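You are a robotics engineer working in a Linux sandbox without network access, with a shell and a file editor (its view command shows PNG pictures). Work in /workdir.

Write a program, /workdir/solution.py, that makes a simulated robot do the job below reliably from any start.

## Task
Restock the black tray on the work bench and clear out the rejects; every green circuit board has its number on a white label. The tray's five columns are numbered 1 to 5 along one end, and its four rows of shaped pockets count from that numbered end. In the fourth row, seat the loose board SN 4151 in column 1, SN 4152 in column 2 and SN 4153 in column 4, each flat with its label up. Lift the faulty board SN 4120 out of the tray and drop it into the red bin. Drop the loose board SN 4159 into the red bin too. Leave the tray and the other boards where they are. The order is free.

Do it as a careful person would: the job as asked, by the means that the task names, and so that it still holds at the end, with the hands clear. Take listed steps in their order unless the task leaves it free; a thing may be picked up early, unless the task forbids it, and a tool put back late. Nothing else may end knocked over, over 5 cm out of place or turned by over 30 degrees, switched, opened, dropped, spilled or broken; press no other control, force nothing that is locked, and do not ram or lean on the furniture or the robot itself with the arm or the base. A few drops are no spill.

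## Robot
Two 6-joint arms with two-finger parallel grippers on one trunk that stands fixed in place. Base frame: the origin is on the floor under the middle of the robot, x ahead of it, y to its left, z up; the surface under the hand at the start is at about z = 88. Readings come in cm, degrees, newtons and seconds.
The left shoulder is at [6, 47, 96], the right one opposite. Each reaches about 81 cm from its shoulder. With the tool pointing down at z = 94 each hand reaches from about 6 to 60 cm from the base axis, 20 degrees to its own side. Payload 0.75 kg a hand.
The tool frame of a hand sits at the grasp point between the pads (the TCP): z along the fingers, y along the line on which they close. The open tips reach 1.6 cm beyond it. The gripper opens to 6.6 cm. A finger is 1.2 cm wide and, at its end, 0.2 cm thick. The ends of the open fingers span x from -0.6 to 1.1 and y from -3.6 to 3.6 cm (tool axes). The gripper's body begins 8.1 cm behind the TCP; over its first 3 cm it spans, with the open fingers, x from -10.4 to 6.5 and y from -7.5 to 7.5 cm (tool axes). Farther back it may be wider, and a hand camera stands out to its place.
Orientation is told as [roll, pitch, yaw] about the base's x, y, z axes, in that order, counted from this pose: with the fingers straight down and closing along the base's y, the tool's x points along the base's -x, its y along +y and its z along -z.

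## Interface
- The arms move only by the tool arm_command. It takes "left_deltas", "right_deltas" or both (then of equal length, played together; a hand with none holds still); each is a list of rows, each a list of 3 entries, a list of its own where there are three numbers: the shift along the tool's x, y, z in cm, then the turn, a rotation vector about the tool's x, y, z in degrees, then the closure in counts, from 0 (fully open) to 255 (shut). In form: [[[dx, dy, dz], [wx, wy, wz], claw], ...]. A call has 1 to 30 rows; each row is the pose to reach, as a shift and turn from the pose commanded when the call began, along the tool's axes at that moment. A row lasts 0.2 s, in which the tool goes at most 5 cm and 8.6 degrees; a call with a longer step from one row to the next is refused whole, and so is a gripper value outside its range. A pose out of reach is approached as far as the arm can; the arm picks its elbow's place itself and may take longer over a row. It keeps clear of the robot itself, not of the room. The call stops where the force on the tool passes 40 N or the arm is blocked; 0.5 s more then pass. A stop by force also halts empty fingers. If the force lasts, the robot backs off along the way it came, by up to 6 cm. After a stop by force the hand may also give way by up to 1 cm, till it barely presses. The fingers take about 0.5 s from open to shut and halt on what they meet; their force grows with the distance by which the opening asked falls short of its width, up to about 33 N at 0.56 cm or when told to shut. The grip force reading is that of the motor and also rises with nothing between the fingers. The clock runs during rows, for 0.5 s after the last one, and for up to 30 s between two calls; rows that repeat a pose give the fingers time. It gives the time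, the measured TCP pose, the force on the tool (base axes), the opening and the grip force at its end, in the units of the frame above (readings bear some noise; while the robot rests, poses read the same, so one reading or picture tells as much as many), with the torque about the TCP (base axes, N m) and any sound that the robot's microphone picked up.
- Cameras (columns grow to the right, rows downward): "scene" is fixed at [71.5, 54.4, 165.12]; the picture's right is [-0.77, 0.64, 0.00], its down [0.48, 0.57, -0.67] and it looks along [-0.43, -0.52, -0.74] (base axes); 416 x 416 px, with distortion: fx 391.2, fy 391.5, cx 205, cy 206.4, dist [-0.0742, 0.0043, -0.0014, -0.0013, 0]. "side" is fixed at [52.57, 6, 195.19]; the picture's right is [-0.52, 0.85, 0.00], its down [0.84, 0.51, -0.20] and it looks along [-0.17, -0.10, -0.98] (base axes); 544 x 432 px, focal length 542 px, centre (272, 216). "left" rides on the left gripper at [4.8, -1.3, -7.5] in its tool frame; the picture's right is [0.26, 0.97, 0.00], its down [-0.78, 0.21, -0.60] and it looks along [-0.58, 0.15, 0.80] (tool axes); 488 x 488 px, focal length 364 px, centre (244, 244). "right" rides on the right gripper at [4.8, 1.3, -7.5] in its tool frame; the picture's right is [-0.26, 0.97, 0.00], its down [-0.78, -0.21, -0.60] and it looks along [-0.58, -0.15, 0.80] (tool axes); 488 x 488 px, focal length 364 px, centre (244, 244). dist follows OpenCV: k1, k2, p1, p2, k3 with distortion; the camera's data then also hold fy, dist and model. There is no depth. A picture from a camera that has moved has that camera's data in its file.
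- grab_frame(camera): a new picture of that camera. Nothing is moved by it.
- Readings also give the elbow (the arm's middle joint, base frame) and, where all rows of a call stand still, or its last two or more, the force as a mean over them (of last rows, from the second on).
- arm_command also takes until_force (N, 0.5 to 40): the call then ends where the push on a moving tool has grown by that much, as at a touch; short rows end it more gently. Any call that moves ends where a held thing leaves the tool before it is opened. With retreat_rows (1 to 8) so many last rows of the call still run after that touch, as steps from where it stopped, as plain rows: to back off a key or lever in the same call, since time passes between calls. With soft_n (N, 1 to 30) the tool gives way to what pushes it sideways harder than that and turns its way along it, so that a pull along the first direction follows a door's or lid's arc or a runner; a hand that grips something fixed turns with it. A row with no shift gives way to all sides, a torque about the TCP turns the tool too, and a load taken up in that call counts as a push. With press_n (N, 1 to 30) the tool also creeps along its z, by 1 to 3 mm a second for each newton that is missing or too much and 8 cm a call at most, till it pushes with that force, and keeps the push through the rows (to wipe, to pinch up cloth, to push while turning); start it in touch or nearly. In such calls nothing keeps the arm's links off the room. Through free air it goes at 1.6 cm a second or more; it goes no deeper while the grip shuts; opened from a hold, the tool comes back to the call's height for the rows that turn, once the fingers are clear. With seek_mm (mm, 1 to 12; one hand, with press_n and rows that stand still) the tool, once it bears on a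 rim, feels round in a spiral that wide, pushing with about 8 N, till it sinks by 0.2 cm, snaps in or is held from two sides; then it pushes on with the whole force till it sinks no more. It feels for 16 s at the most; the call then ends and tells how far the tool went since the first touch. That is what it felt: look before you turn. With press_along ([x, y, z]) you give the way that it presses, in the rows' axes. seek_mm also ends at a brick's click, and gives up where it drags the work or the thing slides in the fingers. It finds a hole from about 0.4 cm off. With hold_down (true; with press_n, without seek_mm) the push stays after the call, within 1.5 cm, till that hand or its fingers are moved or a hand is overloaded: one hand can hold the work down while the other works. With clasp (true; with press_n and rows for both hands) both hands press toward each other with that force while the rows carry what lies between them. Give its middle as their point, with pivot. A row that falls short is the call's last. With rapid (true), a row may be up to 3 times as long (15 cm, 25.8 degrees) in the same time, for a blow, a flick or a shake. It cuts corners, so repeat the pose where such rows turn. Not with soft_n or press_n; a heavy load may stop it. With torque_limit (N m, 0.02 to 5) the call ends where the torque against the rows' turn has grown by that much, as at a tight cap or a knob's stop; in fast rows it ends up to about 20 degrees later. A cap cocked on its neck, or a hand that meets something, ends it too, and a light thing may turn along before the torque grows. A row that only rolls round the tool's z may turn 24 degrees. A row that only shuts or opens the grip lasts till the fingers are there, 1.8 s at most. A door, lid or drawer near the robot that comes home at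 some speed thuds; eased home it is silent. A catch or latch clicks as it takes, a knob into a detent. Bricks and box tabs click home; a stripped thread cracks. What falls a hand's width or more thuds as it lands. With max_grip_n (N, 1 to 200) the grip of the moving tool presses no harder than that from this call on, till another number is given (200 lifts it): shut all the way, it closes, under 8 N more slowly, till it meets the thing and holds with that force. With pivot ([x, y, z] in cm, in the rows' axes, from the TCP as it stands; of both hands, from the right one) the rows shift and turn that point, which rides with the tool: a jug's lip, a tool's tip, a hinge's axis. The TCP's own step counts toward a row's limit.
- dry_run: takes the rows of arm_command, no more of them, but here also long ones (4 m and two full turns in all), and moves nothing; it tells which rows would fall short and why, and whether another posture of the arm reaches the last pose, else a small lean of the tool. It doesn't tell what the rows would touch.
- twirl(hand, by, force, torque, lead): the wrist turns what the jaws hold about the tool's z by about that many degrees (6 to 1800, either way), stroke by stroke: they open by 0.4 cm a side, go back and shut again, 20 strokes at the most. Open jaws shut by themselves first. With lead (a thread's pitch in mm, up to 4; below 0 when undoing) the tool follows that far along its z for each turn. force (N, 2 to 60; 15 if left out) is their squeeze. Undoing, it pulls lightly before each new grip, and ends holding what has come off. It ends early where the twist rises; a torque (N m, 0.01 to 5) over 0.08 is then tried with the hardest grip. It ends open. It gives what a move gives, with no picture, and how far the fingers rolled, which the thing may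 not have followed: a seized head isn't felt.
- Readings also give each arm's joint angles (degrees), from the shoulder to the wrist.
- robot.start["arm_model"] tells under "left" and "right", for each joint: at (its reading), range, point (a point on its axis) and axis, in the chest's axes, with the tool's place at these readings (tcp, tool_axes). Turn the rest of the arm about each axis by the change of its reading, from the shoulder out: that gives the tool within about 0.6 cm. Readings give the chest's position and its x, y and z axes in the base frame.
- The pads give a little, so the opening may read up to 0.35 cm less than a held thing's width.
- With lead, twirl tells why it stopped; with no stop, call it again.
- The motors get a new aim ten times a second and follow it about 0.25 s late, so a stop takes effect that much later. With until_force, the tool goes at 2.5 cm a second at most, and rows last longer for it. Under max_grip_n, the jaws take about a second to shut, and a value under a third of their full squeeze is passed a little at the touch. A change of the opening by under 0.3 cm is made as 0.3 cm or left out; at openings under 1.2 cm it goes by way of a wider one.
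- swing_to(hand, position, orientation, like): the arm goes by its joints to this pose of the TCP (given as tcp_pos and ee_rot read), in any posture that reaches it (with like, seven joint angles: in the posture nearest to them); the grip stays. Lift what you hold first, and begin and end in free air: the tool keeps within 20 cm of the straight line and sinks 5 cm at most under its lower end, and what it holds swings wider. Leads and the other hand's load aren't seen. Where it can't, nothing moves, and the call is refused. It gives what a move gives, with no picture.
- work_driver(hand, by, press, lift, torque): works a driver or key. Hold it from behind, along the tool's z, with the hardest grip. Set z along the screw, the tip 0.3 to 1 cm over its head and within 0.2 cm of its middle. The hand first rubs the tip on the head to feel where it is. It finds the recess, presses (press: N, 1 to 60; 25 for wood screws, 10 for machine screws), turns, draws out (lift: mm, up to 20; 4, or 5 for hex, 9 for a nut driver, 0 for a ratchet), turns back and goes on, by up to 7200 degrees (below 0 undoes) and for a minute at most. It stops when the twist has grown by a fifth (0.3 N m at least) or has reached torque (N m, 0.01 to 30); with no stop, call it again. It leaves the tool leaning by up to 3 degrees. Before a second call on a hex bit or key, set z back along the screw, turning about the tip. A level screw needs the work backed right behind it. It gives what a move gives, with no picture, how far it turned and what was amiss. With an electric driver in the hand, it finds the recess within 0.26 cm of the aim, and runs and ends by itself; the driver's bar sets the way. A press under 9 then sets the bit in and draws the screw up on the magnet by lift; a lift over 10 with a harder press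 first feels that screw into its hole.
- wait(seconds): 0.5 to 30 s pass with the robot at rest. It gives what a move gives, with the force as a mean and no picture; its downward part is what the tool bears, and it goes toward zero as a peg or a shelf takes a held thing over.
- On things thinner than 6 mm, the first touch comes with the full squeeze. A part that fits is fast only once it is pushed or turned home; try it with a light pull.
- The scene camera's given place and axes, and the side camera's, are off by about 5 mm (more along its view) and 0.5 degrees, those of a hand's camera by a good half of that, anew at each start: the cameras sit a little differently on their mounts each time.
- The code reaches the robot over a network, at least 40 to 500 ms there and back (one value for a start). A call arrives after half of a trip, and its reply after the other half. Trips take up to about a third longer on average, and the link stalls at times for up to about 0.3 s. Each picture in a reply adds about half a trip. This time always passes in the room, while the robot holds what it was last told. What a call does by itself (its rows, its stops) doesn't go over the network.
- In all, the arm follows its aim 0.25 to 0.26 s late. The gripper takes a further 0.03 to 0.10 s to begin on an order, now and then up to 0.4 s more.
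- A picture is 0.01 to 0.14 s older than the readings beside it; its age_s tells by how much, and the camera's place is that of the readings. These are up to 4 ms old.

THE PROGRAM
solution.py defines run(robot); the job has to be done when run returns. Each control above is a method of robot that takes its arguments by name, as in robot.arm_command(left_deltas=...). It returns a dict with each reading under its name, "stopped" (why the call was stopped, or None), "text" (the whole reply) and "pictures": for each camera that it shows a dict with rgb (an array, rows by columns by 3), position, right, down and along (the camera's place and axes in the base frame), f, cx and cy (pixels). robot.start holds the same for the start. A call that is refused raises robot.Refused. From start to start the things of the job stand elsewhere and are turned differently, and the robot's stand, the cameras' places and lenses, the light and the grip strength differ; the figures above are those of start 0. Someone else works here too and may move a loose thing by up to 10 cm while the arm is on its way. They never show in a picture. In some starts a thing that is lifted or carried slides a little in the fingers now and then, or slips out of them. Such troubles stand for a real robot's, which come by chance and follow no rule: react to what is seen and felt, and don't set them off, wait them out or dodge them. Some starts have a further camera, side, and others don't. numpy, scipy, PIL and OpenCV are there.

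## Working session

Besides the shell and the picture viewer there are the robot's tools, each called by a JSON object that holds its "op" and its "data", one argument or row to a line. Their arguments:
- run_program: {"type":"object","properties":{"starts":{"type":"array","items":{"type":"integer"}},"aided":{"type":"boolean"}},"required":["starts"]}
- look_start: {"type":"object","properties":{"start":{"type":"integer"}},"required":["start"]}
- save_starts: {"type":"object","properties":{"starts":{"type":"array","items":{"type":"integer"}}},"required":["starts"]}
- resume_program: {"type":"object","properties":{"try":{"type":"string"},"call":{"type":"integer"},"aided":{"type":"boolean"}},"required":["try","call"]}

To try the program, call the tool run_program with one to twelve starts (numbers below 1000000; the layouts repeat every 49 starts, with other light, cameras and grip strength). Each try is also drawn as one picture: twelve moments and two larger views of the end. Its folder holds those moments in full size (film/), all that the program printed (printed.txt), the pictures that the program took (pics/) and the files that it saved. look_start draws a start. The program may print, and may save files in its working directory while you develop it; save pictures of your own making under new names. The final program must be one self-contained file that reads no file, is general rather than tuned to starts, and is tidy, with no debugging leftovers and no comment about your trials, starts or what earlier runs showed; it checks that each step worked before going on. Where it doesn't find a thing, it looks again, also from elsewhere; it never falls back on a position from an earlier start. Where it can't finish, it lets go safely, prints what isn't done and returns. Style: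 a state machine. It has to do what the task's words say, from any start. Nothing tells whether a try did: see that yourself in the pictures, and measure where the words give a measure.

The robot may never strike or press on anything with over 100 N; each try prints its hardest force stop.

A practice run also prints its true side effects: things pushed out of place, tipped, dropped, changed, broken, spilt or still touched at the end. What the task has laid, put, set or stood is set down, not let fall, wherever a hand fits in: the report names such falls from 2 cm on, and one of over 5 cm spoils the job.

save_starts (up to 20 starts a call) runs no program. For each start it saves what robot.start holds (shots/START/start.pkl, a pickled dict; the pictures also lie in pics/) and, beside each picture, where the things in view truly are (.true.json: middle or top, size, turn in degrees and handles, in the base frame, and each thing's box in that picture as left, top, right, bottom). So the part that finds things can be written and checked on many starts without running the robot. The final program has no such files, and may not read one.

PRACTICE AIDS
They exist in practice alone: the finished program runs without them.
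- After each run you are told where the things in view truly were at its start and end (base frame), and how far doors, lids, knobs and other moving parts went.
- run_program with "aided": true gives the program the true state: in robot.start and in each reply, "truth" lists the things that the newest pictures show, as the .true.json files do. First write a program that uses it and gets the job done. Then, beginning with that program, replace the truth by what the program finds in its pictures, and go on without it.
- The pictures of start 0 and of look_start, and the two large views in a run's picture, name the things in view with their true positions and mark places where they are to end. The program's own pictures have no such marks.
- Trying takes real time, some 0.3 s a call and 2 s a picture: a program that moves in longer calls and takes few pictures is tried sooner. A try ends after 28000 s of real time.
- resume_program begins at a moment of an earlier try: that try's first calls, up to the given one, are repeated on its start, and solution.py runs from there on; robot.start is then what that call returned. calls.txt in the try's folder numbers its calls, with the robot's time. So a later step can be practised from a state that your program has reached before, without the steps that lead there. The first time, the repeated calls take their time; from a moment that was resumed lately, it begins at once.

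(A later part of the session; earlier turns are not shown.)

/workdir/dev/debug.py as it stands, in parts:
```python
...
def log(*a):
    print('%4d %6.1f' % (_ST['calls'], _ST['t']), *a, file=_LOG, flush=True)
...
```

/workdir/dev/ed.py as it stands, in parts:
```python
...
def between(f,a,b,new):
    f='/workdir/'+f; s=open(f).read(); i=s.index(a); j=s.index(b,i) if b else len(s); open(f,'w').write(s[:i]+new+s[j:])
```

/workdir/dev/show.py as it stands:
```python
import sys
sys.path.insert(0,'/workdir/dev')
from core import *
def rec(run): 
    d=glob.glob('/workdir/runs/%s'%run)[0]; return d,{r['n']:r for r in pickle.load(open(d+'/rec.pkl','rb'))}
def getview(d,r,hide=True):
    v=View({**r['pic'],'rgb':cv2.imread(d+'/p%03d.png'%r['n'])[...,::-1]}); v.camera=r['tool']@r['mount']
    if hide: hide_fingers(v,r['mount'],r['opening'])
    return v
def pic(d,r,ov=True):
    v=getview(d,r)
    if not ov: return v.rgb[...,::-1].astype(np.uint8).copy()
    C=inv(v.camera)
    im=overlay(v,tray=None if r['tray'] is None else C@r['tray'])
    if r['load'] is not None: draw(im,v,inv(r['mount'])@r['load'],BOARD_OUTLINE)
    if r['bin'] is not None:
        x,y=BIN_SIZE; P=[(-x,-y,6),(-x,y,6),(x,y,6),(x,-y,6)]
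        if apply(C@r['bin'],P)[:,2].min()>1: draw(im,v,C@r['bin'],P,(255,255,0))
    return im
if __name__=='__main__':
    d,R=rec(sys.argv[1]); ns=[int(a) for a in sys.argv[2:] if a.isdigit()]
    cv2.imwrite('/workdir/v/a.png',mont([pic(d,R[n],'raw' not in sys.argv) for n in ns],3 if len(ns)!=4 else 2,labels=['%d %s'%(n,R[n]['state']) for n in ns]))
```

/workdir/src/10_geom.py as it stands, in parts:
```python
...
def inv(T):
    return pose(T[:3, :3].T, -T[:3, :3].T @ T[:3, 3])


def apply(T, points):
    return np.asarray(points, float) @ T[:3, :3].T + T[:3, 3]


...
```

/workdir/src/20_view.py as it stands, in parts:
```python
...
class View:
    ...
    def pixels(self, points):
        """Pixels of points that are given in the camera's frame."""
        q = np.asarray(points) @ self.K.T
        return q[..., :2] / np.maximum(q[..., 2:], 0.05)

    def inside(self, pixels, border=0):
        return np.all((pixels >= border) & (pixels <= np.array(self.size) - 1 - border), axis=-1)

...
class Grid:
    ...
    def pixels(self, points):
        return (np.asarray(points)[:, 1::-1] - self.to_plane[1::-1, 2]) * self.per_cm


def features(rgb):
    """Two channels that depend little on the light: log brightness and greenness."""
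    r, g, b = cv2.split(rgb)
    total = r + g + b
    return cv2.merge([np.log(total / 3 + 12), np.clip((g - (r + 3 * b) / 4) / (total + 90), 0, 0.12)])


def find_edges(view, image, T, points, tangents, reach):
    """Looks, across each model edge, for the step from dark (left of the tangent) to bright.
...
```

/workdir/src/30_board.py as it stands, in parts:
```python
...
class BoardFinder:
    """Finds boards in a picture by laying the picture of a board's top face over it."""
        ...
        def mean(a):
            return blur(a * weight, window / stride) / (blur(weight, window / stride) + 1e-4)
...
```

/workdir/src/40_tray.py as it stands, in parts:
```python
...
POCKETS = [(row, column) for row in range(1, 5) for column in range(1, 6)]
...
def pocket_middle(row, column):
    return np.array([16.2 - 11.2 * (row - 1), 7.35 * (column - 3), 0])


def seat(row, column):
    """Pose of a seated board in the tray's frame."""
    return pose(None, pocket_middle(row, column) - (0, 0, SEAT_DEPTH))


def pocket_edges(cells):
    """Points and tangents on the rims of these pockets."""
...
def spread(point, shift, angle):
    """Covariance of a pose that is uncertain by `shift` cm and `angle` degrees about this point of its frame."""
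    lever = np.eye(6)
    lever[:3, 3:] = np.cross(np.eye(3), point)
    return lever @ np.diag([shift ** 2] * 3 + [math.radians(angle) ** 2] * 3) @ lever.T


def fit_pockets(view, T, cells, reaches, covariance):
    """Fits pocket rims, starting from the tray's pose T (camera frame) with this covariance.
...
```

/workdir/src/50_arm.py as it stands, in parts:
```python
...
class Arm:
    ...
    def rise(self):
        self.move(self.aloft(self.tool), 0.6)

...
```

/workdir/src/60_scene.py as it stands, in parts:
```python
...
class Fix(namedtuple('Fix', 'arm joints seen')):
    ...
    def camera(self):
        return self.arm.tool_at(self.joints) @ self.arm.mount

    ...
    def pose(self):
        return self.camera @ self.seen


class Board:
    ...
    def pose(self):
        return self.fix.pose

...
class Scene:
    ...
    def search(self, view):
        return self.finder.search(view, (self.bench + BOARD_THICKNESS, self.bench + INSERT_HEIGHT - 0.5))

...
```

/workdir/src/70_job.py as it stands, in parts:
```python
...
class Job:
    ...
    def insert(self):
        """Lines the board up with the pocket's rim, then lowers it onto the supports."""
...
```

```bash
cd /workdir && cat > dev/t19.py <<'EOF'
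from show import *
F=BoardFinder()
d,R=rec('007_start10')
ims=[]
for n,cell in ((10,None),(16,None)):
    r=R[n]; v=getview(d,r)
    S=F.search(v,(88.16,91.85))
    s=min(S,key=lambda s:np.linalg.norm((v.camera@s.pose)[:2,3]-(48.7,-7)))
    T=s.pose@inv(seat(3,4))
    for span, reaches in ((0, (5, 3)), (1, (7, 4)), (2, (7, 4)), (5, (5, 3))):
        near=[c for c in POCKETS if max(abs(c[0]-3),abs(c[1]-4))<=span]
        T,looked,found,_=fit_pockets(v,T,near,reaches,spread(pocket_middle(3,4),0.5,1))
        print(span,found,looked)
    im=cv2.resize(v.rgb[...,::-1].astype(np.uint8),None,fx=2,fy=2,interpolation=cv2.INTER_CUBIC)
    im=np.clip(im*1.5,0,255).astype(np.uint8)
    for p in v.pixels(apply(T,pocket_edges(POCKETS)[0])):
        if v.inside(p): cv2.circle(im,tuple(int(round(a)) for a in (p+.5)*2-.5),1,(0,255,255),-1)
    ims.append(im)
cv2.imwrite('v/a.png',np.hstack(ims))
EOF
python3 dev/t19.py
```

```text
0 [69] [77]
1 [63 59 19 54 65 39 55 55 29] [77 77 55 77 77 77 77 77 54]
2 [21 51 19  1 24 60 55 19  7 52 63 34 37 47 44 18] [49 77 45  2 37 77 77 55 19 77 77 77 45 76 77 54]
5 [ 0 21 49 26  0  0 21 56 47 14  0  5 51 56 33  6 29 39 40 11] [ 0 49 77 45  2  0 37 77 77 55  0 19 77 77 77 53 45 76 77 54]
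0 [68] [77]
1 [62 57 41 56 66 36 47 45 26] [77 77 75 77 77 77 68 77 57]
2 [21 53 41  4 19 60 51 33 10 54 62 39 31 42 43 17] [49 77 67 25 37 77 77 75 25 77 77 77 57 68 77 56]
5 [ 0 20 49 46  3  0 19 53 47 28 12  8 53 57 36  3 23 33 40 16] [ 0 49 77 67 25  0 37 77 77 75 20 25 77 77 77 43 57 68 77 56]
```

View /workdir/v/a.png

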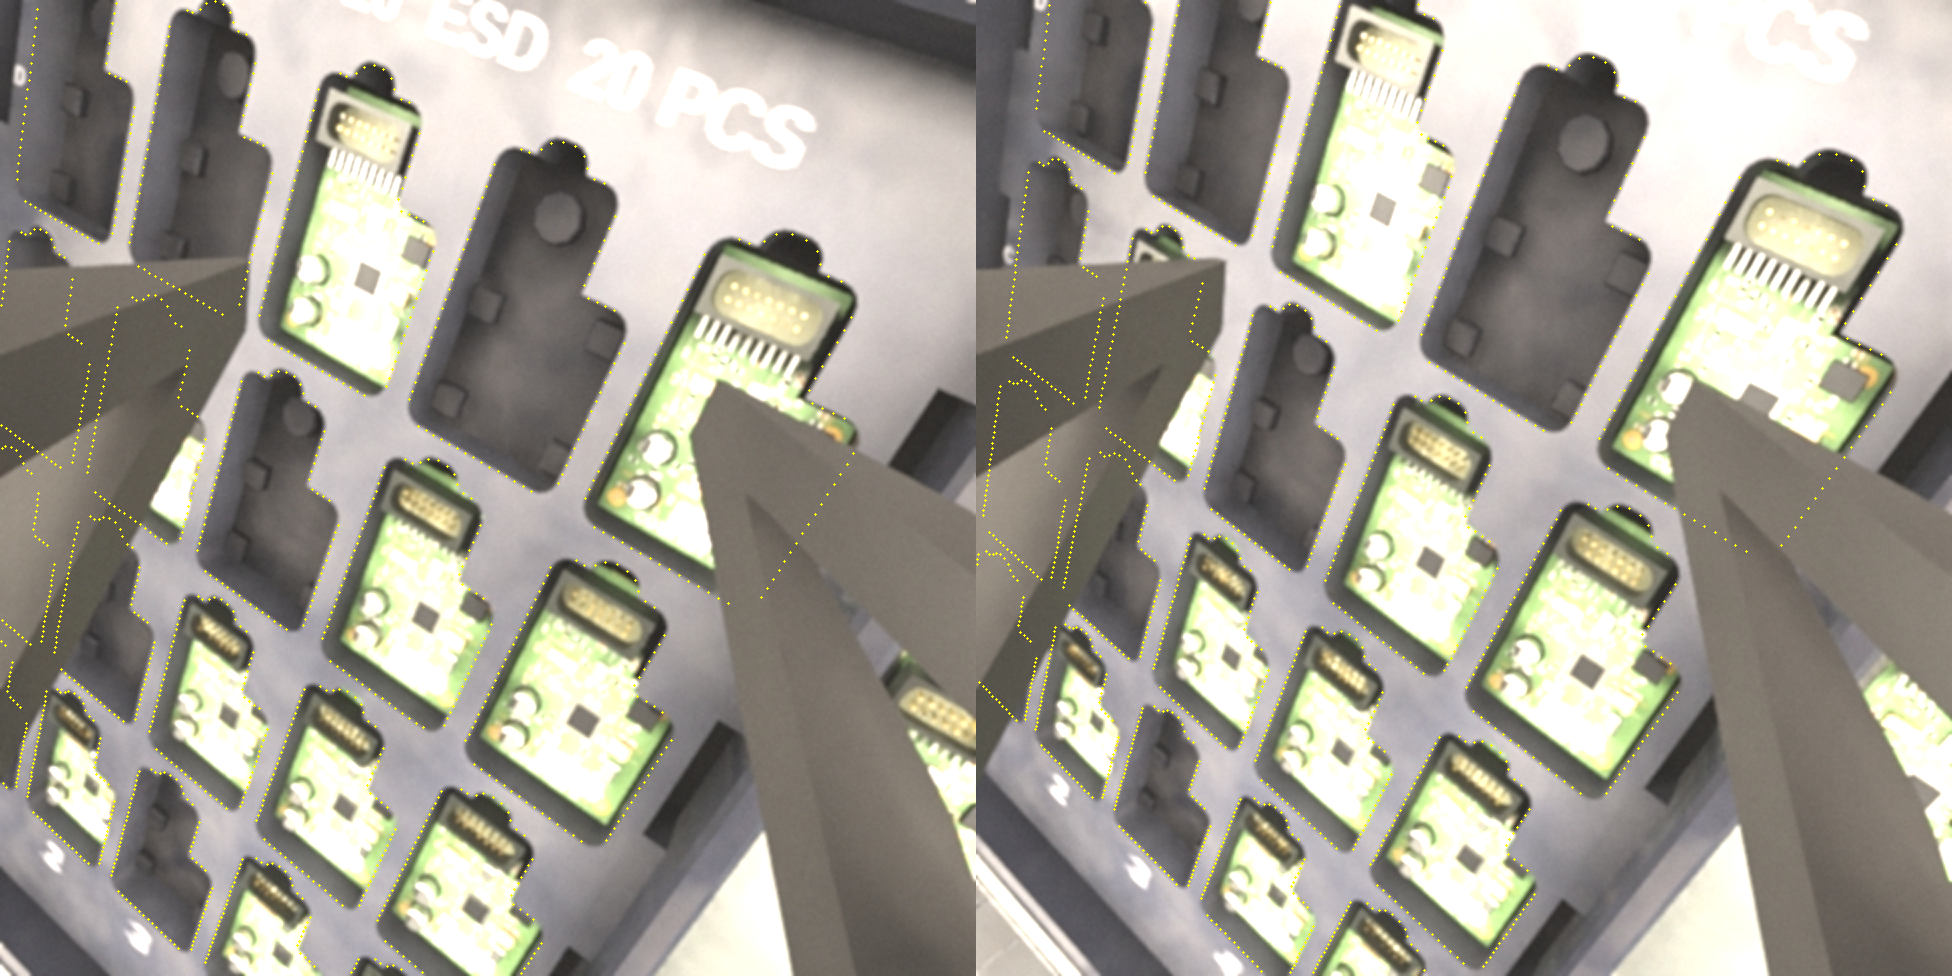

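```bash
cd /workdir && cat > dev/t19.py <<'EOF'
from show import *
F=BoardFinder()
d,R=rec('007_start10')
ims=[]
for n,cell in ((10,None),):
    r=R[n]; v=getview(d,r)
    S=F.search(v,(88.16,91.85))
    s=min(S,key=lambda s:np.linalg.norm((v.camera@s.pose)[:2,3]-(48.7,-7)))
    T=s.pose@inv(seat(3,4))
    for span, reaches in ((0, (5, 3)), (1, (7, 4)), (2, (7, 4)), (5, (5, 3))):
        near=[c for c in POCKETS if max(abs(c[0]-3),abs(c[1]-4))<=span]
        T,looked,found,_=fit_pockets(v,T,near,reaches,spread(pocket_middle(3,4),0.5,1))
    image = v.features[..., 0] - 12 * np.maximum(v.features[..., 1] - 0.02, 0)
    P,Tn=pocket_edges(POCKETS); at=v.pixels(apply(T,P)); ok=v.inside(at,6); ok[ok]=v.clear[at[ok,1].astype(int),at[ok,0].astype(int)]>0
    tg,nm,st=find_edges(v,image,T,P[ok],Tn[ok],3); e=np.sum((tg-at[ok])*nm,1)
    im=cv2.resize(np.clip((image-3.3)*110,0,255).astype(np.uint8),None,fx=2,fy=2,interpolation=cv2.INTER_CUBIC); im=cv2.cvtColor(im,cv2.COLOR_GRAY2BGR)
    for p,a,b in zip(at[ok],st,e):
        cv2.circle(im,tuple(int(round(a)) for a in (p+.5)*2-.5),2,(0,0,255) if a<=0.1 else (255,0,0) if b>1.2 else (255,0,255) if b<-1.2 else (0,255,0),-1)
    ims+=[im,cv2.resize(v.rgb[...,::-1].astype(np.uint8),None,fx=2,fy=2,interpolation=cv2.INTER_CUBIC)]
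cv2.imwrite('v/a.png',np.hstack(ims))
EOF
python3 dev/t19.py
```

```text
(no output)
```

View /workdir/v/a.png

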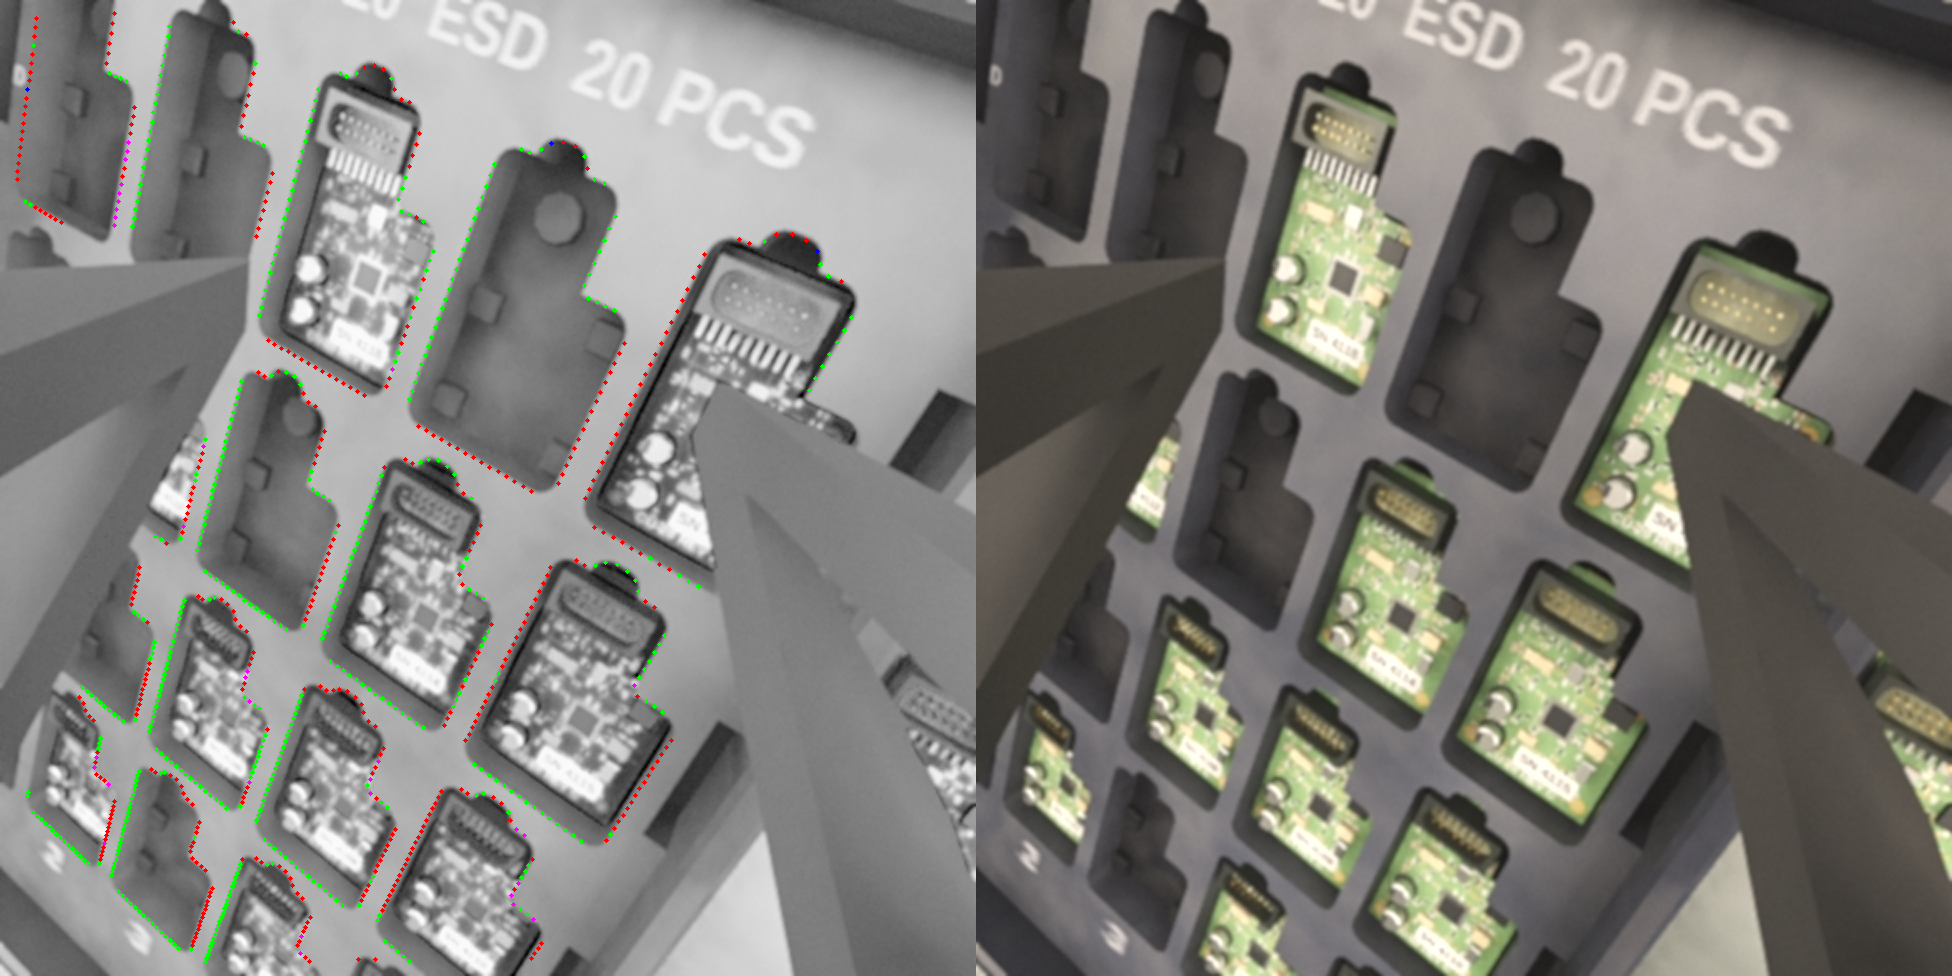

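```bash
cd /workdir && cat dev/ed.py && python3 - <<'EOF'
import sys; sys.path.insert(0,'dev')
from ed import *
between('src/20_view.py',"    nearness = 1 - 0.5","\n\ndef fit_edges",'''    before, peak, after = rise[:, :-2], rise[:, 1:-1], rise[:, 2:]
    peak = peak * (peak >= np.maximum(before, after))
    k = np.argmax(np.minimum(peak, 0.3 + 0.1 * peak) * (1 - 0.5 * (steps[3:-3] / reach) ** 2), axis=1)
    before, peak, after = (a[np.arange(len(k)), k] for a in (before, peak, after))
    offset = steps[k + 3] + np.clip(0.5 * (before - after) / np.minimum(before - 2 * peak + after, -1e-6), -1, 1)
    return at + offset[:, None] * normals, normals, peak
''')
EOF
sed -n '/^def find_edges/,/^def fit_edges/p' src/20_view.py; python3 dev/t19.py
```

```text
def sub(f,a,b,n=1):
    f='/workdir/'+f; s=open(f).read(); assert s.count(a)>=1,(f,a); assert n==0 or s.count(a)==n,(f,a,s.count(a)); open(f,'w').write(s.replace(a,b))
def between(f,a,b,new):
    f='/workdir/'+f; s=open(f).read(); i=s.index(a); j=s.index(b,i) if b else len(s); open(f,'w').write(s[:i]+new+s[j:])
def find_edges(view, image, T, points, tangents, reach):
    """Looks, across each model edge, for the step from dark (left of the tangent) to bright.

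    Gives the pixels found, the edges' normals in the picture and the heights of the steps."""
    at = view.pixels(apply(T, points))
    along = view.pixels(apply(T, points + 0.02 * tangents)) - at
    along /= np.linalg.norm(along, axis=1, keepdims=True) + 1e-9
    normals = np.c_[-along[:, 1], along[:, 0]]
    steps = np.arange(-reach - 3, reach + 4)
    line = at[:, None] + steps[:, None] * normals[:, None]
    profile = np.mean([cv2.remap(image, (line + k * along[:, None]).astype(np.float32), None, cv2.INTER_LINEAR)
                       for k in (-1.5, 0, 1.5)], axis=0)
    rise = (profile[:, 3:-1] + 0.5 * profile[:, 4:] - profile[:, 1:-3] - 0.5 * profile[:, :-4]) / 1.5
    before, peak, after = rise[:, :-2], rise[:, 1:-1], rise[:, 2:]
    peak = peak * (peak >= np.maximum(before, after))
    k = np.argmax(np.minimum(peak, 0.3 + 0.1 * peak) * (1 - 0.5 * (steps[3:-3] / reach) ** 2), axis=1)
    before, peak, after = (a[np.arange(len(k)), k] for a in (before, peak, after))
    offset = steps[k + 3] + np.clip(0.5 * (before - after) / np.minimum(before - 2 * peak + after, -1e-6), -1, 1)
    return at + offset[:, None] * normals, normals, peak


def fit_edges(view, image, T, points, tangents, reaches, prior, shown):
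```

View /workdir/v/a.png

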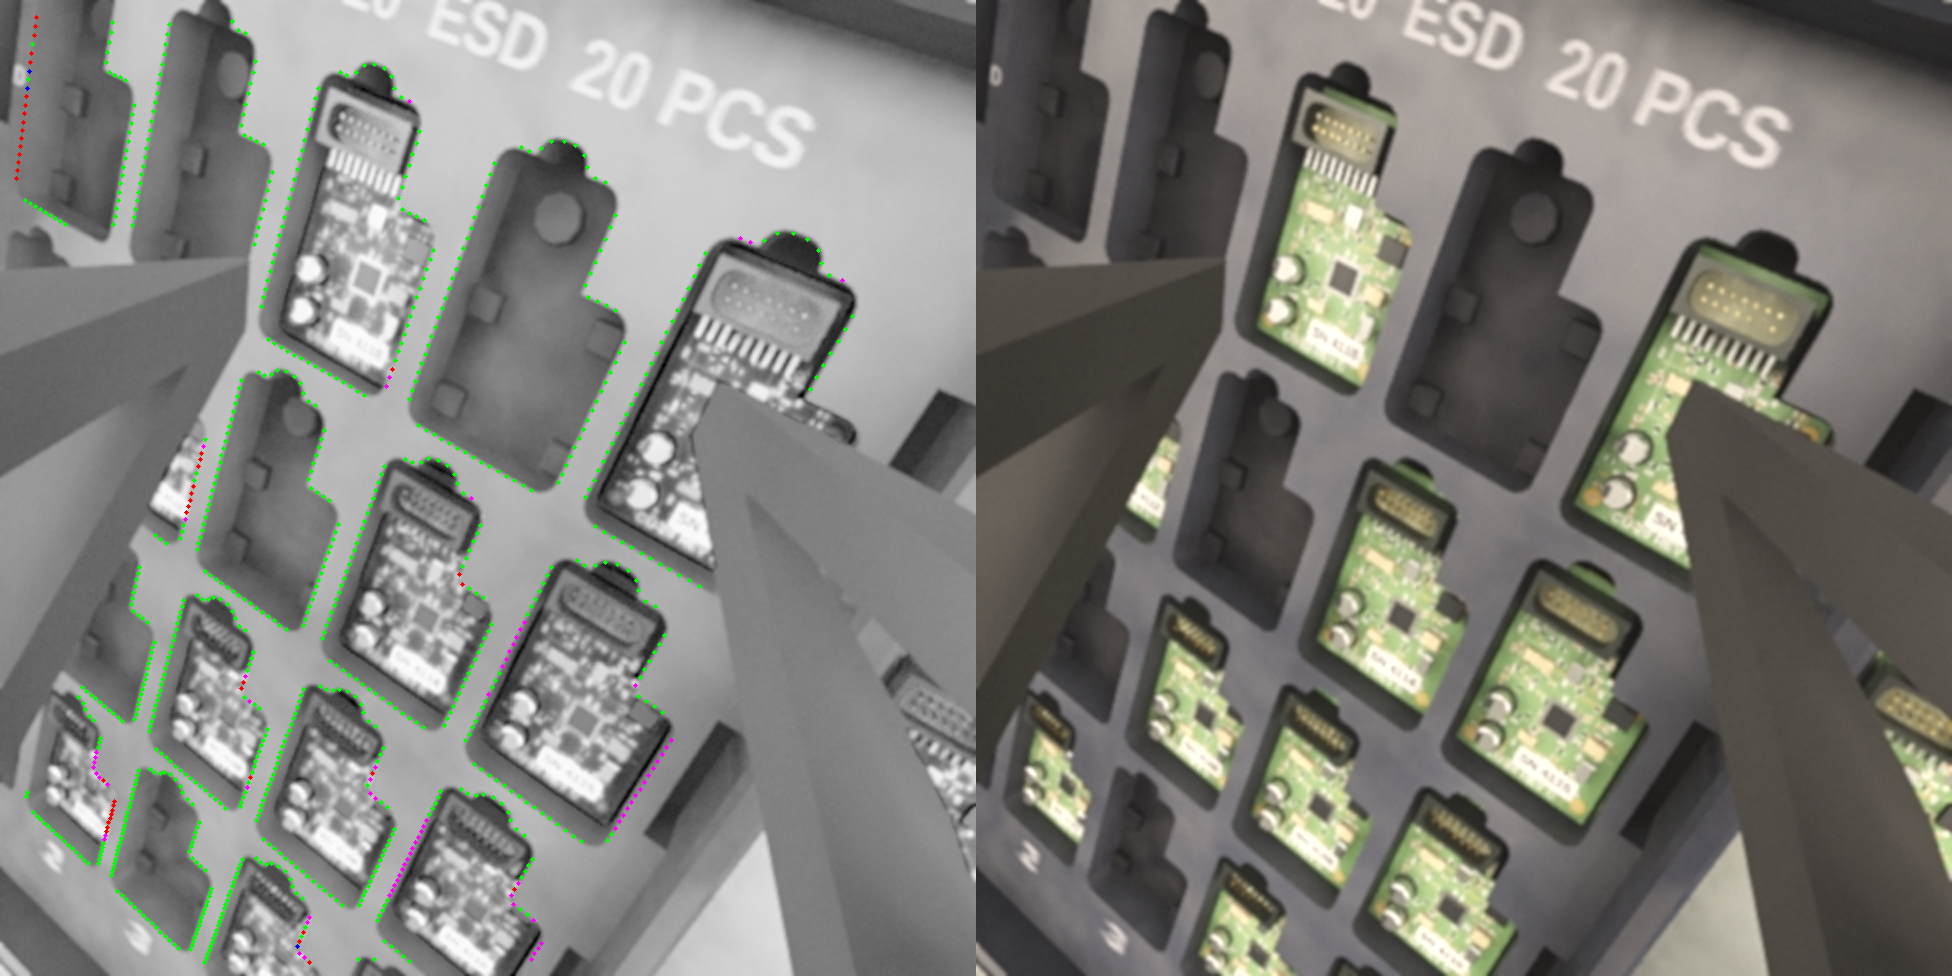

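```bash
cd /workdir && python3 - <<'EOF'
import sys; sys.path.insert(0,'dev')
from ed import *
between('src/20_view.py',"    profile = np.mean([cv2.remap","\n\ndef fit_edges",'''    profile = np.mean([np.exp(cv2.remap(image, (line + k * along[:, None]).astype(np.float32), None, cv2.INTER_LINEAR))
                       for k in (-1.5, 0, 1.5)], axis=0)
    bright, dark = profile[:, 3:-1] + 0.5 * profile[:, 4:], profile[:, 1:-3] + 0.5 * profile[:, :-4]
    before, peak, after = ((bright - dark)[:, k:k + 2 * reach + 1] for k in range(3))
    step = np.log(bright / dark)[:, 1:-1] * (peak >= np.maximum(before, after))
    k = np.argmax(np.minimum(step, 0.3 + 0.1 * step) * (1 - 0.5 * (steps[3:-3] / reach) ** 2), axis=1)
    before, peak, after, step = (a[np.arange(len(k)), k] for a in (before, peak, after, step))
    offset = steps[k + 3] + np.clip(0.5 * (before - after) / np.minimum(before - 2 * peak + after, -1e-6), -1, 1)
    return at + offset[:, None] * normals, normals, step
''')
EOF
python3 dev/t17.py | cut -c1-150 | grep -v "^007" | head -30; grep -v "  play" runs/007_start6/log.txt | cut -c1-200 | grep -v "steer\|^ *[0-9]* *[0-9.]* *p[0-9]* . tcp[^@]*op2.88 $" | sed -n 28,150p
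```

```text
     [(59, 63, 59, 63), (56, 62, 267, 512), (58, 62, 429, 1205), (58, 62, 455, 1723)] [(248, 3, 5), (185, 4, 5), (145, 3, 4)]
     [(32, 77, 32, 77), (32, 77, 90, 682), (29, 77, 147, 1514), (25, 77, 171, 1726)] [(-84, 1, 5), (-102, 1, 1), (-141, 2, 5)]
     [(28, 67, 28, 67), (28, 66, 52, 544), (25, 65, 100, 1244), (28, 65, 186, 1713)] [(-61, 1, 1), (-84, 4, 1), (-91, 2, 1)]
     [(30, 63, 30, 63), (30, 63, 41, 272), (31, 65, 119, 569), (31, 67, 219, 1434)] [(2, 4, 1), (-12, 4, 2), (-14, 1, 1)]
     [(74, 77, 74, 77), (73, 77, 288, 552), (73, 77, 588, 1064), (74, 77, 910, 1555)] [(522, 4, 5), (432, 4, 4), (403, 3, 5)]
     [(70, 77, 70, 77), (70, 77, 412, 616), (70, 77, 733, 1268), (69, 77, 910, 1556)] [(522, 3, 5), (432, 3, 4), (429, 4, 5)]
     [(76, 77, 76, 77), (63, 77, 373, 478), (63, 77, 724, 906), (63, 77, 885, 1179)] [(535, 3, 5), (497, 3, 4), (427, 3, 3)]
     [(74, 77, 74, 77), (72, 76, 360, 420), (72, 76, 732, 876), (73, 76, 886, 1179)] [(536, 4, 3), (498, 4, 2), (445, 4, 4)]
     [(75, 77, 75, 77), (75, 77, 602, 647), (75, 77, 846, 1057), (75, 77, 886, 1179)] [(536, 3, 4), (498, 3, 3), (445, 3, 5)]
     [(51, 51, 51, 51), (51, 51, 209, 238), (51, 51, 430, 509), (51, 51, 723, 864)] [(428, 4, 5), (392, 3, 5), (388, 4, 4)]
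     [(46, 57, 46, 57), (45, 57, 343, 406), (45, 57, 670, 787), (45, 57, 723, 864)] [(428, 4, 3), (392, 3, 3), (388, 4, 2)]
     [(53, 56, 53, 56), (52, 56, 425, 462), (52, 56, 637, 733), (52, 56, 723, 864)] [(428, 3, 4), (392, 2, 4), (388, 3, 3)]
     [(64, 77, 64, 77), (64, 77, 322, 439), (64, 77, 495, 727), (64, 77, 506, 778)] [(294, 4, 3), (250, 4, 4), (241, 3, 3)]
     [(29, 31, 29, 31), (29, 31, 260, 277), (29, 31, 389, 527), (28, 31, 507, 778)] [(296, 3, 4), (251, 3, 5), (242, 2, 4)]
     [(72, 77, 72, 77), (72, 77, 402, 432), (72, 77, 703, 767), (72, 77, 906, 1215)] [(523, 3, 4), (473, 3, 5), (439, 4, 4)]
     [(72, 77, 72, 77), (72, 77, 445, 478), (72, 77, 703, 789), (72, 77, 906, 1215)] [(523, 2, 4), (473, 2, 5), (439, 3, 4)]
     [(73, 77, 73, 77), (73, 77, 379, 446), (73, 77, 799, 952), (73, 77, 1055, 1716)] [(634, 4, 3), (545, 4, 2), (464, 3, 3)]
     [(76, 77, 76, 77), (76, 77, 457, 610), (76, 77, 910, 1405), (76, 77, 1058, 1717)] [(636, 3, 5), (548, 3, 4), (464, 2, 5)]
     [(53, 59, 53, 59), (59, 59, 301, 492), (58, 59, 684, 1072), (56, 59, 1058, 1716)] [(636, 4, 5), (548, 4, 4), (464, 3, 5)]
     [(59, 60, 59, 60), (59, 60, 193, 439), (59, 60, 324, 927), (59, 60, 467, 1708)] [(259, 4, 5), (168, 3, 5), (163, 4, 4)]
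     [(68, 72, 68, 72), (69, 72, 301, 539), (68, 72, 452, 1229), (68, 72, 468, 1709)] [(258, 3, 5), (191, 4, 5), (168, 2, 5)]
     [(32, 77, 32, 77), (31, 77, 81, 676), (32, 77, 141, 1502), (30, 77, 182, 1706)] [(-85, 1, 5), (-104, 1, 1), (-141, 1, 4)]
     [(64, 68, 64, 68), (63, 68, 362, 397), (64, 68, 765, 871), (64, 68, 958, 1277)] [(580, 4, 3), (533, 4, 2), (467, 4, 4)]
     [(75, 77, 75, 77), (63, 77, 403, 504), (63, 77, 763, 925), (62, 77, 958, 1277)] [(580, 3, 5), (533, 3, 4), (456, 2, 5)]
     [(75, 77, 75, 77), (75, 77, 607, 661), (75, 77, 902, 1092), (75, 77, 958, 1277)] [(580, 3, 4), (533, 3, 3), (467, 3, 5)]
     [(76, 77, 76, 77), (77, 77, 461, 464), (77, 77, 475, 675), (77, 77, 475, 675)] [(304, 3, 2), (282, 3, 3), (274, 3, 4)]
     [(29, 29, 29, 29), (29, 29, 179, 179), (29, 29, 471, 476), (29, 29, 475, 675)] [(304, 2, 3), (282, 2, 4), (274, 2, 5)]
     [(37, 37, 37, 37), (37, 37, 139, 176), (37, 37, 308, 382), (37, 37, 332, 785)] [(193, 4, 3), (170, 3, 3), (151, 2, 3)]
     [(20, 77, 20, 77), (22, 77, 53, 358), (21, 77, 74, 642), (22, 77, 106, 1065)] [(-23, 1, 5), (-34, 1, 4), (-45, 2, 5)]
     [(11, 59, 11, 59), (8, 59, 44, 346), (8, 59, 72, 698), (7, 59, 103, 1190)] [(-21, 4, 5), (-32, 4, 4), (-34, 3, 5)]
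  41  111.4   p15 r tcp[ 55.97 -27.35  98.81] op2.90 tray d[-0.01 -0.41 -0.01] 0.37 sd[0.05 0.14 0.16] 
  41  111.4     watch True 4151 [ 52.47 -28.7   87.85] rpy[  0.8   0.3 177.5] d0.35 tip [-0.08 -0.01  8.86] [-0.1  0.6 -0.1]
  41  111.4 TAKE 4151
  43  114.5   p16 r tcp[ 56.04 -27.42  93.  ] op2.90 
  43  114.5     watch True 4151 [ 52.4  -28.64  87.83] rpy[  0.7   0.4 177.5] d0.09 tip [-0.2   0.    3.05] [-0.1 -0.2  0.1]
  49  121.0   p17 r tcp[ 55.87 -27.37  91.05] op2.90 
  49  121.0     watch True 4151 [ 52.35 -28.62  87.84] rpy[  0.5   0.4 177.6] d0.06 tip [-0.08 -0.04  1.1 ] [ 0.4  0.7 -0.1]
  52  124.1   p18 r tcp[ 55.81 -27.41  89.75] op2.90 
  52  124.1     watch True 4151 [ 52.33 -28.6   87.8 ] rpy[  0.8  -0.2 177.7] d0.04 tip [-0.03  0.02 -0.13] [1.2 0.3 0. ]
  53  125.8 LIFT 4151
  55  128.0   p19 r tcp[ 55.52 -27.48  90.88] op1.58 tip@board[-0.17  0.01 -0.21] r[ 1.1  0.4 -0.1] 
  57  131.3   p20 r tcp[ 55.52 -27.41 100.17] op1.58 tray d[-0.01  0.03  0.01] 0.10 sd[0.04 0.12 0.14] tip@board[-0.17  0.01 -0.21] r[ 1.1  0.4 -0.1] 
  57  131.3 CARRY_TO_POCKET 4151
  61  145.8   p21 r tcp[ 56.32 -23.   100.64] op1.58 tip@board[-0.18  0.02 -0.19] r[1.2 0.5 0. ] 
  63  147.7   p22 r tcp[ 56.07 -24.57 104.84] op1.58 tip@board[-0.18  0.02 -0.2 ] r[1.2 0.5 0. ] 
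  63  147.7 SETBACK carry_to_pocket the pocket is not in sight
  63  147.7 RECOVER 4151
  64  147.7   p23 r tcp[ 56.07 -24.57 104.84] op1.58 tip@board[-0.17  0.02 -0.2 ] r[1.1 0.5 0. ] 
  64  147.7 LIFT 4151
  66  150.2   p24 r tcp[ 55.93 -24.74 107.12] op1.58 tip@board[-0.17  0.02 -0.2 ] r[1.1 0.5 0. ] 
  67  150.2   p25 r tcp[ 55.93 -24.74 107.12] op1.58 tip@board[-0.18  0.02 -0.19] r[1.2 0.5 0. ] 
  67  150.2 CARRY_TO_POCKET 4151
  69  152.6   p26 r tcp[ 56.17 -22.97 100.84] op1.58 tip@board[-0.17  0.01 -0.21] r[ 1.   0.6 -0. ] 
  71  154.6   p27 r tcp[ 56.32 -24.53 104.17] op1.58 tip@board[-0.17  0.02 -0.2 ] r[1.1 0.5 0. ] 
  71  154.6 SETBACK carry_to_pocket the pocket is not in sight
  71  154.6 RECOVER 4151
  72  154.6   p28 r tcp[ 56.32 -24.53 104.17] op1.58 tip@board[-0.17  0.02 -0.2 ] r[1.1 0.5 0. ] 
  72  154.6 LIFT 4151
  74  157.0   p29 r tcp[ 56.05 -24.63 106.4 ] op1.58 tip@board[-0.17  0.02 -0.2 ] r[1.1 0.4 0. ] 
  75  157.0   p30 r tcp[ 56.05 -24.63 106.4 ] op1.58 tip@board[-0.17  0.02 -0.2 ] r[1.1 0.4 0. ] 
  75  157.0 CARRY_TO_POCKET 4151
  77  159.2   p31 r tcp[ 56.27 -22.92 101.13] op1.58 tip@board[-0.18  0.02 -0.2 ] r[1.  0.6 0. ] 
  79  161.2   p32 r tcp[ 56.23 -24.69 104.63] op1.58 tip@board[-0.17  0.02 -0.21] r[1.  0.5 0. ] 
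  79  161.2 SETBACK carry_to_pocket the pocket is not in sight
  79  161.2 RECOVER 4151
  80  161.2   p33 r tcp[ 56.23 -24.69 104.63] op1.58 tip@board[-0.17  0.02 -0.2 ] r[1.1 0.5 0. ] 
  80  161.2 LIFT 4151
  82  163.6   p34 r tcp[ 56.17 -24.63 106.97] op1.58 tip@board[-0.18  0.02 -0.19] r[1.1 0.5 0.1] 
  83  163.6   p35 r tcp[ 56.17 -24.63 106.97] op1.58 tip@board[-0.17  0.02 -0.2 ] r[1.1 0.4 0.1] 
  83  163.6 CARRY_TO_POCKET 4151
  84  165.8 STOPPED stopped in row 6 (right hand): the held thing left the tool; the commanded pose is now the measured one
  84  165.8 SETBACK carry_to_pocket the right arm was stopped: stopped in row 6 (right hand): the held thing left the tool; the commanded pose is now the measured one
  84  165.8 RECOVER 4151
  85  165.8   p36 r tcp[ 56.25 -23.11 100.99] op0.00 the board is not in the fingers as it should be
  86  167.6 INSPECT 4151
  88  171.6   p37 r tcp[ 60.83 -42.09  99.58] op2.31 
  88  171.6     watch True 4152 [ 62.63 -38.15  87.97] rpy[ 0.2 -0.3  7.9] d0.51 tip [ 1.43 -1.74  9.77] [-9.  20.1  1.8]
  88  171.6 APPROACH 4152
  91  175.8   p38 r tcp[ 59.26 -39.86  99.39] op2.90 
  91  175.8     watch True 4152 [ 62.7  -37.82  87.86] rpy[ 0.2 -0.5  8.1] d0.36 tip [-0.18 -0.16  9.46] [0.4 0.5 0.6]
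  91  175.8 TAKE 4152
  94  180.5   p39 r tcp[ 59.35 -39.66  92.77] op2.90 
  94  180.5     watch True 4152 [ 62.59 -37.86  87.83] rpy[ 0.3 -0.4  8.1] d0.12 tip [-0.03  0.02  2.85] [ 0.7 -0.1  0.2]
  99  186.3   p40 r tcp[ 59.38 -39.64  91.06] op2.90 
  99  186.3     watch True 4152 [ 62.54 -37.84  87.82] rpy[ 0.3 -0.4  8.3] d0.06 tip [ 0.04 -0.    1.16] [ 0.3 -0.5  0.1]
 102  189.6   p41 r tcp[ 59.33 -39.59  89.76] op2.90 
 102  189.6     watch True 4152 [ 62.57 -37.85  87.82] rpy[ 0.7 -0.7  8.4] d0.03 tip [-0.02  0.08 -0.11] [ 0.3 -0.7  0.2]
 103  191.3 LIFT 4152
 105  193.4   p42 r tcp[ 59.24 -39.61  91.12] op1.58 tip@board[-0.17  0.07 -0.17] r[ 0.4 -0.5  0.1] 
 107  196.8   p43 r tcp[ 59.17 -39.62 100.07] op1.58 tip@board[-0.17  0.07 -0.18] r[ 0.4 -0.5  0.1] 
 107  196.8 CARRY_TO_POCKET 4152
 108  201.5 STOPPED stopped in row 19 (right hand): the held thing left the tool; the commanded pose is now the measured one
 108  201.5 SETBACK carry_to_pocket the right arm was stopped: stopped in row 19 (right hand): the held thing left the tool; the commanded pose is now the measured one
 108  201.5 RECOVER 4152
 109  201.5   p44 r tcp[ 55.12 -16.41 100.5 ] op0.00 the board is not in the fingers as it should be
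 110  203.2 INSPECT 4152
 112  205.6   p45 r tcp[ 59.05 -24.02  99.  ] op2.31 
 112  205.6     watch False 4151 [ 59.85 -21.25  99.71] rpy[19.7 -1.3 -0.3] d0.00 tip [ 2.66 -1.48 -1.82] [-1.2  1.7  0.8]
 112  205.6 SEARCH 4152
 116  215.5   p46 r tcp[ 43.86 -29.44 117.27] op2.31 tray d[-0.13  0.42  0.16] 0.64 sd[0.14 0.13 0.21] 
 116  215.5     scan [((60.5, 33.6, 88.2), 0, None), ((60.6, 24.6, 88.2), 0, None), ((58.8, -14.6, 99.5), -1, 4152), ((61.4, -14.4, 92.5), -20, None), ((59.1, -21.8, 95.7), -6, None)] [(2, 5), (2, 4),
 116  215.5 INSPECT 4152
 119  227.9   p47 r tcp[ 58.37 -24.74  99.07] op2.31 
 119  227.9     watch True None [ 59.71 -21.58  95.47] rpy[ 0.2 -0.5 -6.2] d0.70 tip [ 2.43 -1.41  1.74] [ 0.7 19.9  0.1]
 119  227.9 INSPECT 
 121  231.1   p48 r tcp[ 59.74 -24.93  98.57] op2.31 
 121  231.1     watch True 4151 [ 59.47 -21.61  95.44] rpy[ 0.  -0.4 -6.2] d0.25 tip [ 3.95 -1.34  1.28] [ -7.5  22.9 -26.7]
 121  231.1 APPROACH 4151
 121  231.1 SETBACK approach no grip suits both the board and its destination
 121  231.1 RECOVER 4151
 122  232.9 INSPECT 4151
 124  235.9   p49 r tcp[ 58.8  -24.37  99.69] op2.31 
 124  235.9     watch True 4151 [ 59.69 -21.57  95.44] rpy[ 0.4 -0.1 -6.2] d0.23 tip [ 2.85 -0.99  2.38] [-0.4 19.5 -0.1]
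 124  235.9 APPROACH 4151
 124  235.9 SETBACK approach no grip suits both the board and its destination
 124  235.9 RECOVER 4151
 124  235.9 INSPECT 4151
 126  237.7   p50 r tcp[ 59.08 -24.35  99.35] op2.31 
 126  237.7     watch True 4151 [ 59.68 -21.57  95.43] rpy[ 0.5 -0.2 -6.2] d0.01 tip [ 3.13 -0.94  2.05] [-0.1 19.8 -0.1]
 126  237.7 APPROACH 4151
 126  237.7 SETBACK approach no grip suits both the board and its destination
 126  237.7 RECOVER 4151
 126  237.7 INSPECT 4151
 128  240.3   p51 r tcp[ 58.1  -17.2   99.18] op2.31 tray d[ 0.37  0.32 -0.08] 0.56 sd[0.02 0.02 0.05] 
 128  240.3     watch False 4152 [ 58.84 -14.61  99.51] rpy[22.7 -5.1 -1.5] d0.00 tip [ 2.75 -1.19 -1.36] [-0.8  0.2  2.1]
 128  240.3 SEARCH 4151
 131  248.8   p52 r tcp[ 44.54 -24.11 116.84] op2.31 tray d[-0.38 -0.25  0.25] 0.55 sd[0.07 0.05 0.13] 
 131  248.8     scan [((60.5, 33.6, 88.2), 0, None), ((60.6, 24.6, 88.2), 0, None), ((61.3, -14.4, 92.6), -20, None), ((59.1, -21.8, 95.6), -6, 4151)] [(2, 5), (2, 4), (3, 4), (3, 5), (4, 3), (4, 5), 
 131  248.8 INSPECT 4151
 134  261.8   p53 r tcp[ 59.55 -17.62  99.25] op2.31 
 134  261.8     watch True 4152 [ 61.85 -14.18  92.48] rpy[  0.4  -0.5 -19.9] d0.61 tip [ 2.58 -2.02  5.  ] [-3.6 23.6  0.5]
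 134  261.8 APPROACH 4152
 137  266.1   p54 r tcp[ 57.79 -14.67  98.85] op2.90 
 137  266.1     watch True 4152 [ 61.85 -14.19  92.46] rpy[  0.5  -0.4 -20. ] d0.02 tip [-0.19  0.18  4.62] [-0.  24.5 -0.2]
 137  266.1 TAKE 4152
 140  269.6   p55 r tcp[ 58.01 -14.92  97.27] op2.90 
 140  269.6     watch True 4152 [ 61.85 -14.18  92.47] rpy[  0.5  -0.5 -20. ] d0.01 tip [0.11 0.01 3.04] [-0.1 24.4  0.4]
 148  278.6   p56 r tcp[ 58.   -15.04  95.45] op2.90 
 148  278.6     watch True 4152 [ 61.77 -14.21  92.45] rpy[  0.6  -0.4 -19.9] d0.08 tip [ 0.17 -0.05  1.24] [-0.1 24.7  0.2]
 155  286.2   p57 r tcp[ 57.85 -14.95  95.09] op2.90 
 155  286.2     watch True 4152 [ 61.79 -14.24  92.47] rpy[  0.7   0.3 -19.9] d0.04 tip [-0.06  0.01  0.82] [-0.3 25.1  0.1]
 160  291.0   p58 r tcp[ 57.9  -14.91  95.33] op2.90 
 160  291.0     watch True 4152 [ 61.8  -14.22  92.5 ] rpy[  0.6   0.5 -19.8] d0.03 tip [-0.02  0.05  1.03] [-0.8 25.4  0.1]
 167  298.7   p59 r tcp[ 57.98 -14.91  94.3 ] op2.90 
 167  298.7     watch True 4152 [ 61.78 -14.23  92.49] rpy[  0.3  -0.3 -20. ] d0.02 tip [0.1  0.08 0.06] [-0.4 26.  -0.1]
 168  300.4 LIFT 4152
 170  302.6   p60 r tcp[ 58.01 -14.95  96.16] op1.58 tip@board[-0.15  0.08  0.11] r[-0.4 25.3  0.2] 
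 172  304.7   p61 r tcp[ 57.91 -14.99 100.15] op1.58 tip@board[-0.15  0.07  0.11] r[-0.2 25.6  0.1] 
 172  304.7 CARRY_TO_POCKET 4152
 174  307.2   p62 r tcp[ 54.92 -15.54 100.16] op1.58 tip@board[-0.15  0.08  0.09] r[-0.4 25.3  0.1] 
 176  309.4   p63 r tcp[ 54.29 -17.9  104.63] op1.58 tray d[0.49 0.28 0.03] 0.40 sd[0.05 0.04 0.17] tip@board[-0.15  0.08  0.08] r[-0.4 25.5  0.1] 
 177  312.3 INSERT 4152
 179  314.5   p64 r tcp[ 48.01 -11.    96.24] op1.58 tip@board[-0.15  0.08  0.09] r[-0.4 25.5  0.1] 
```

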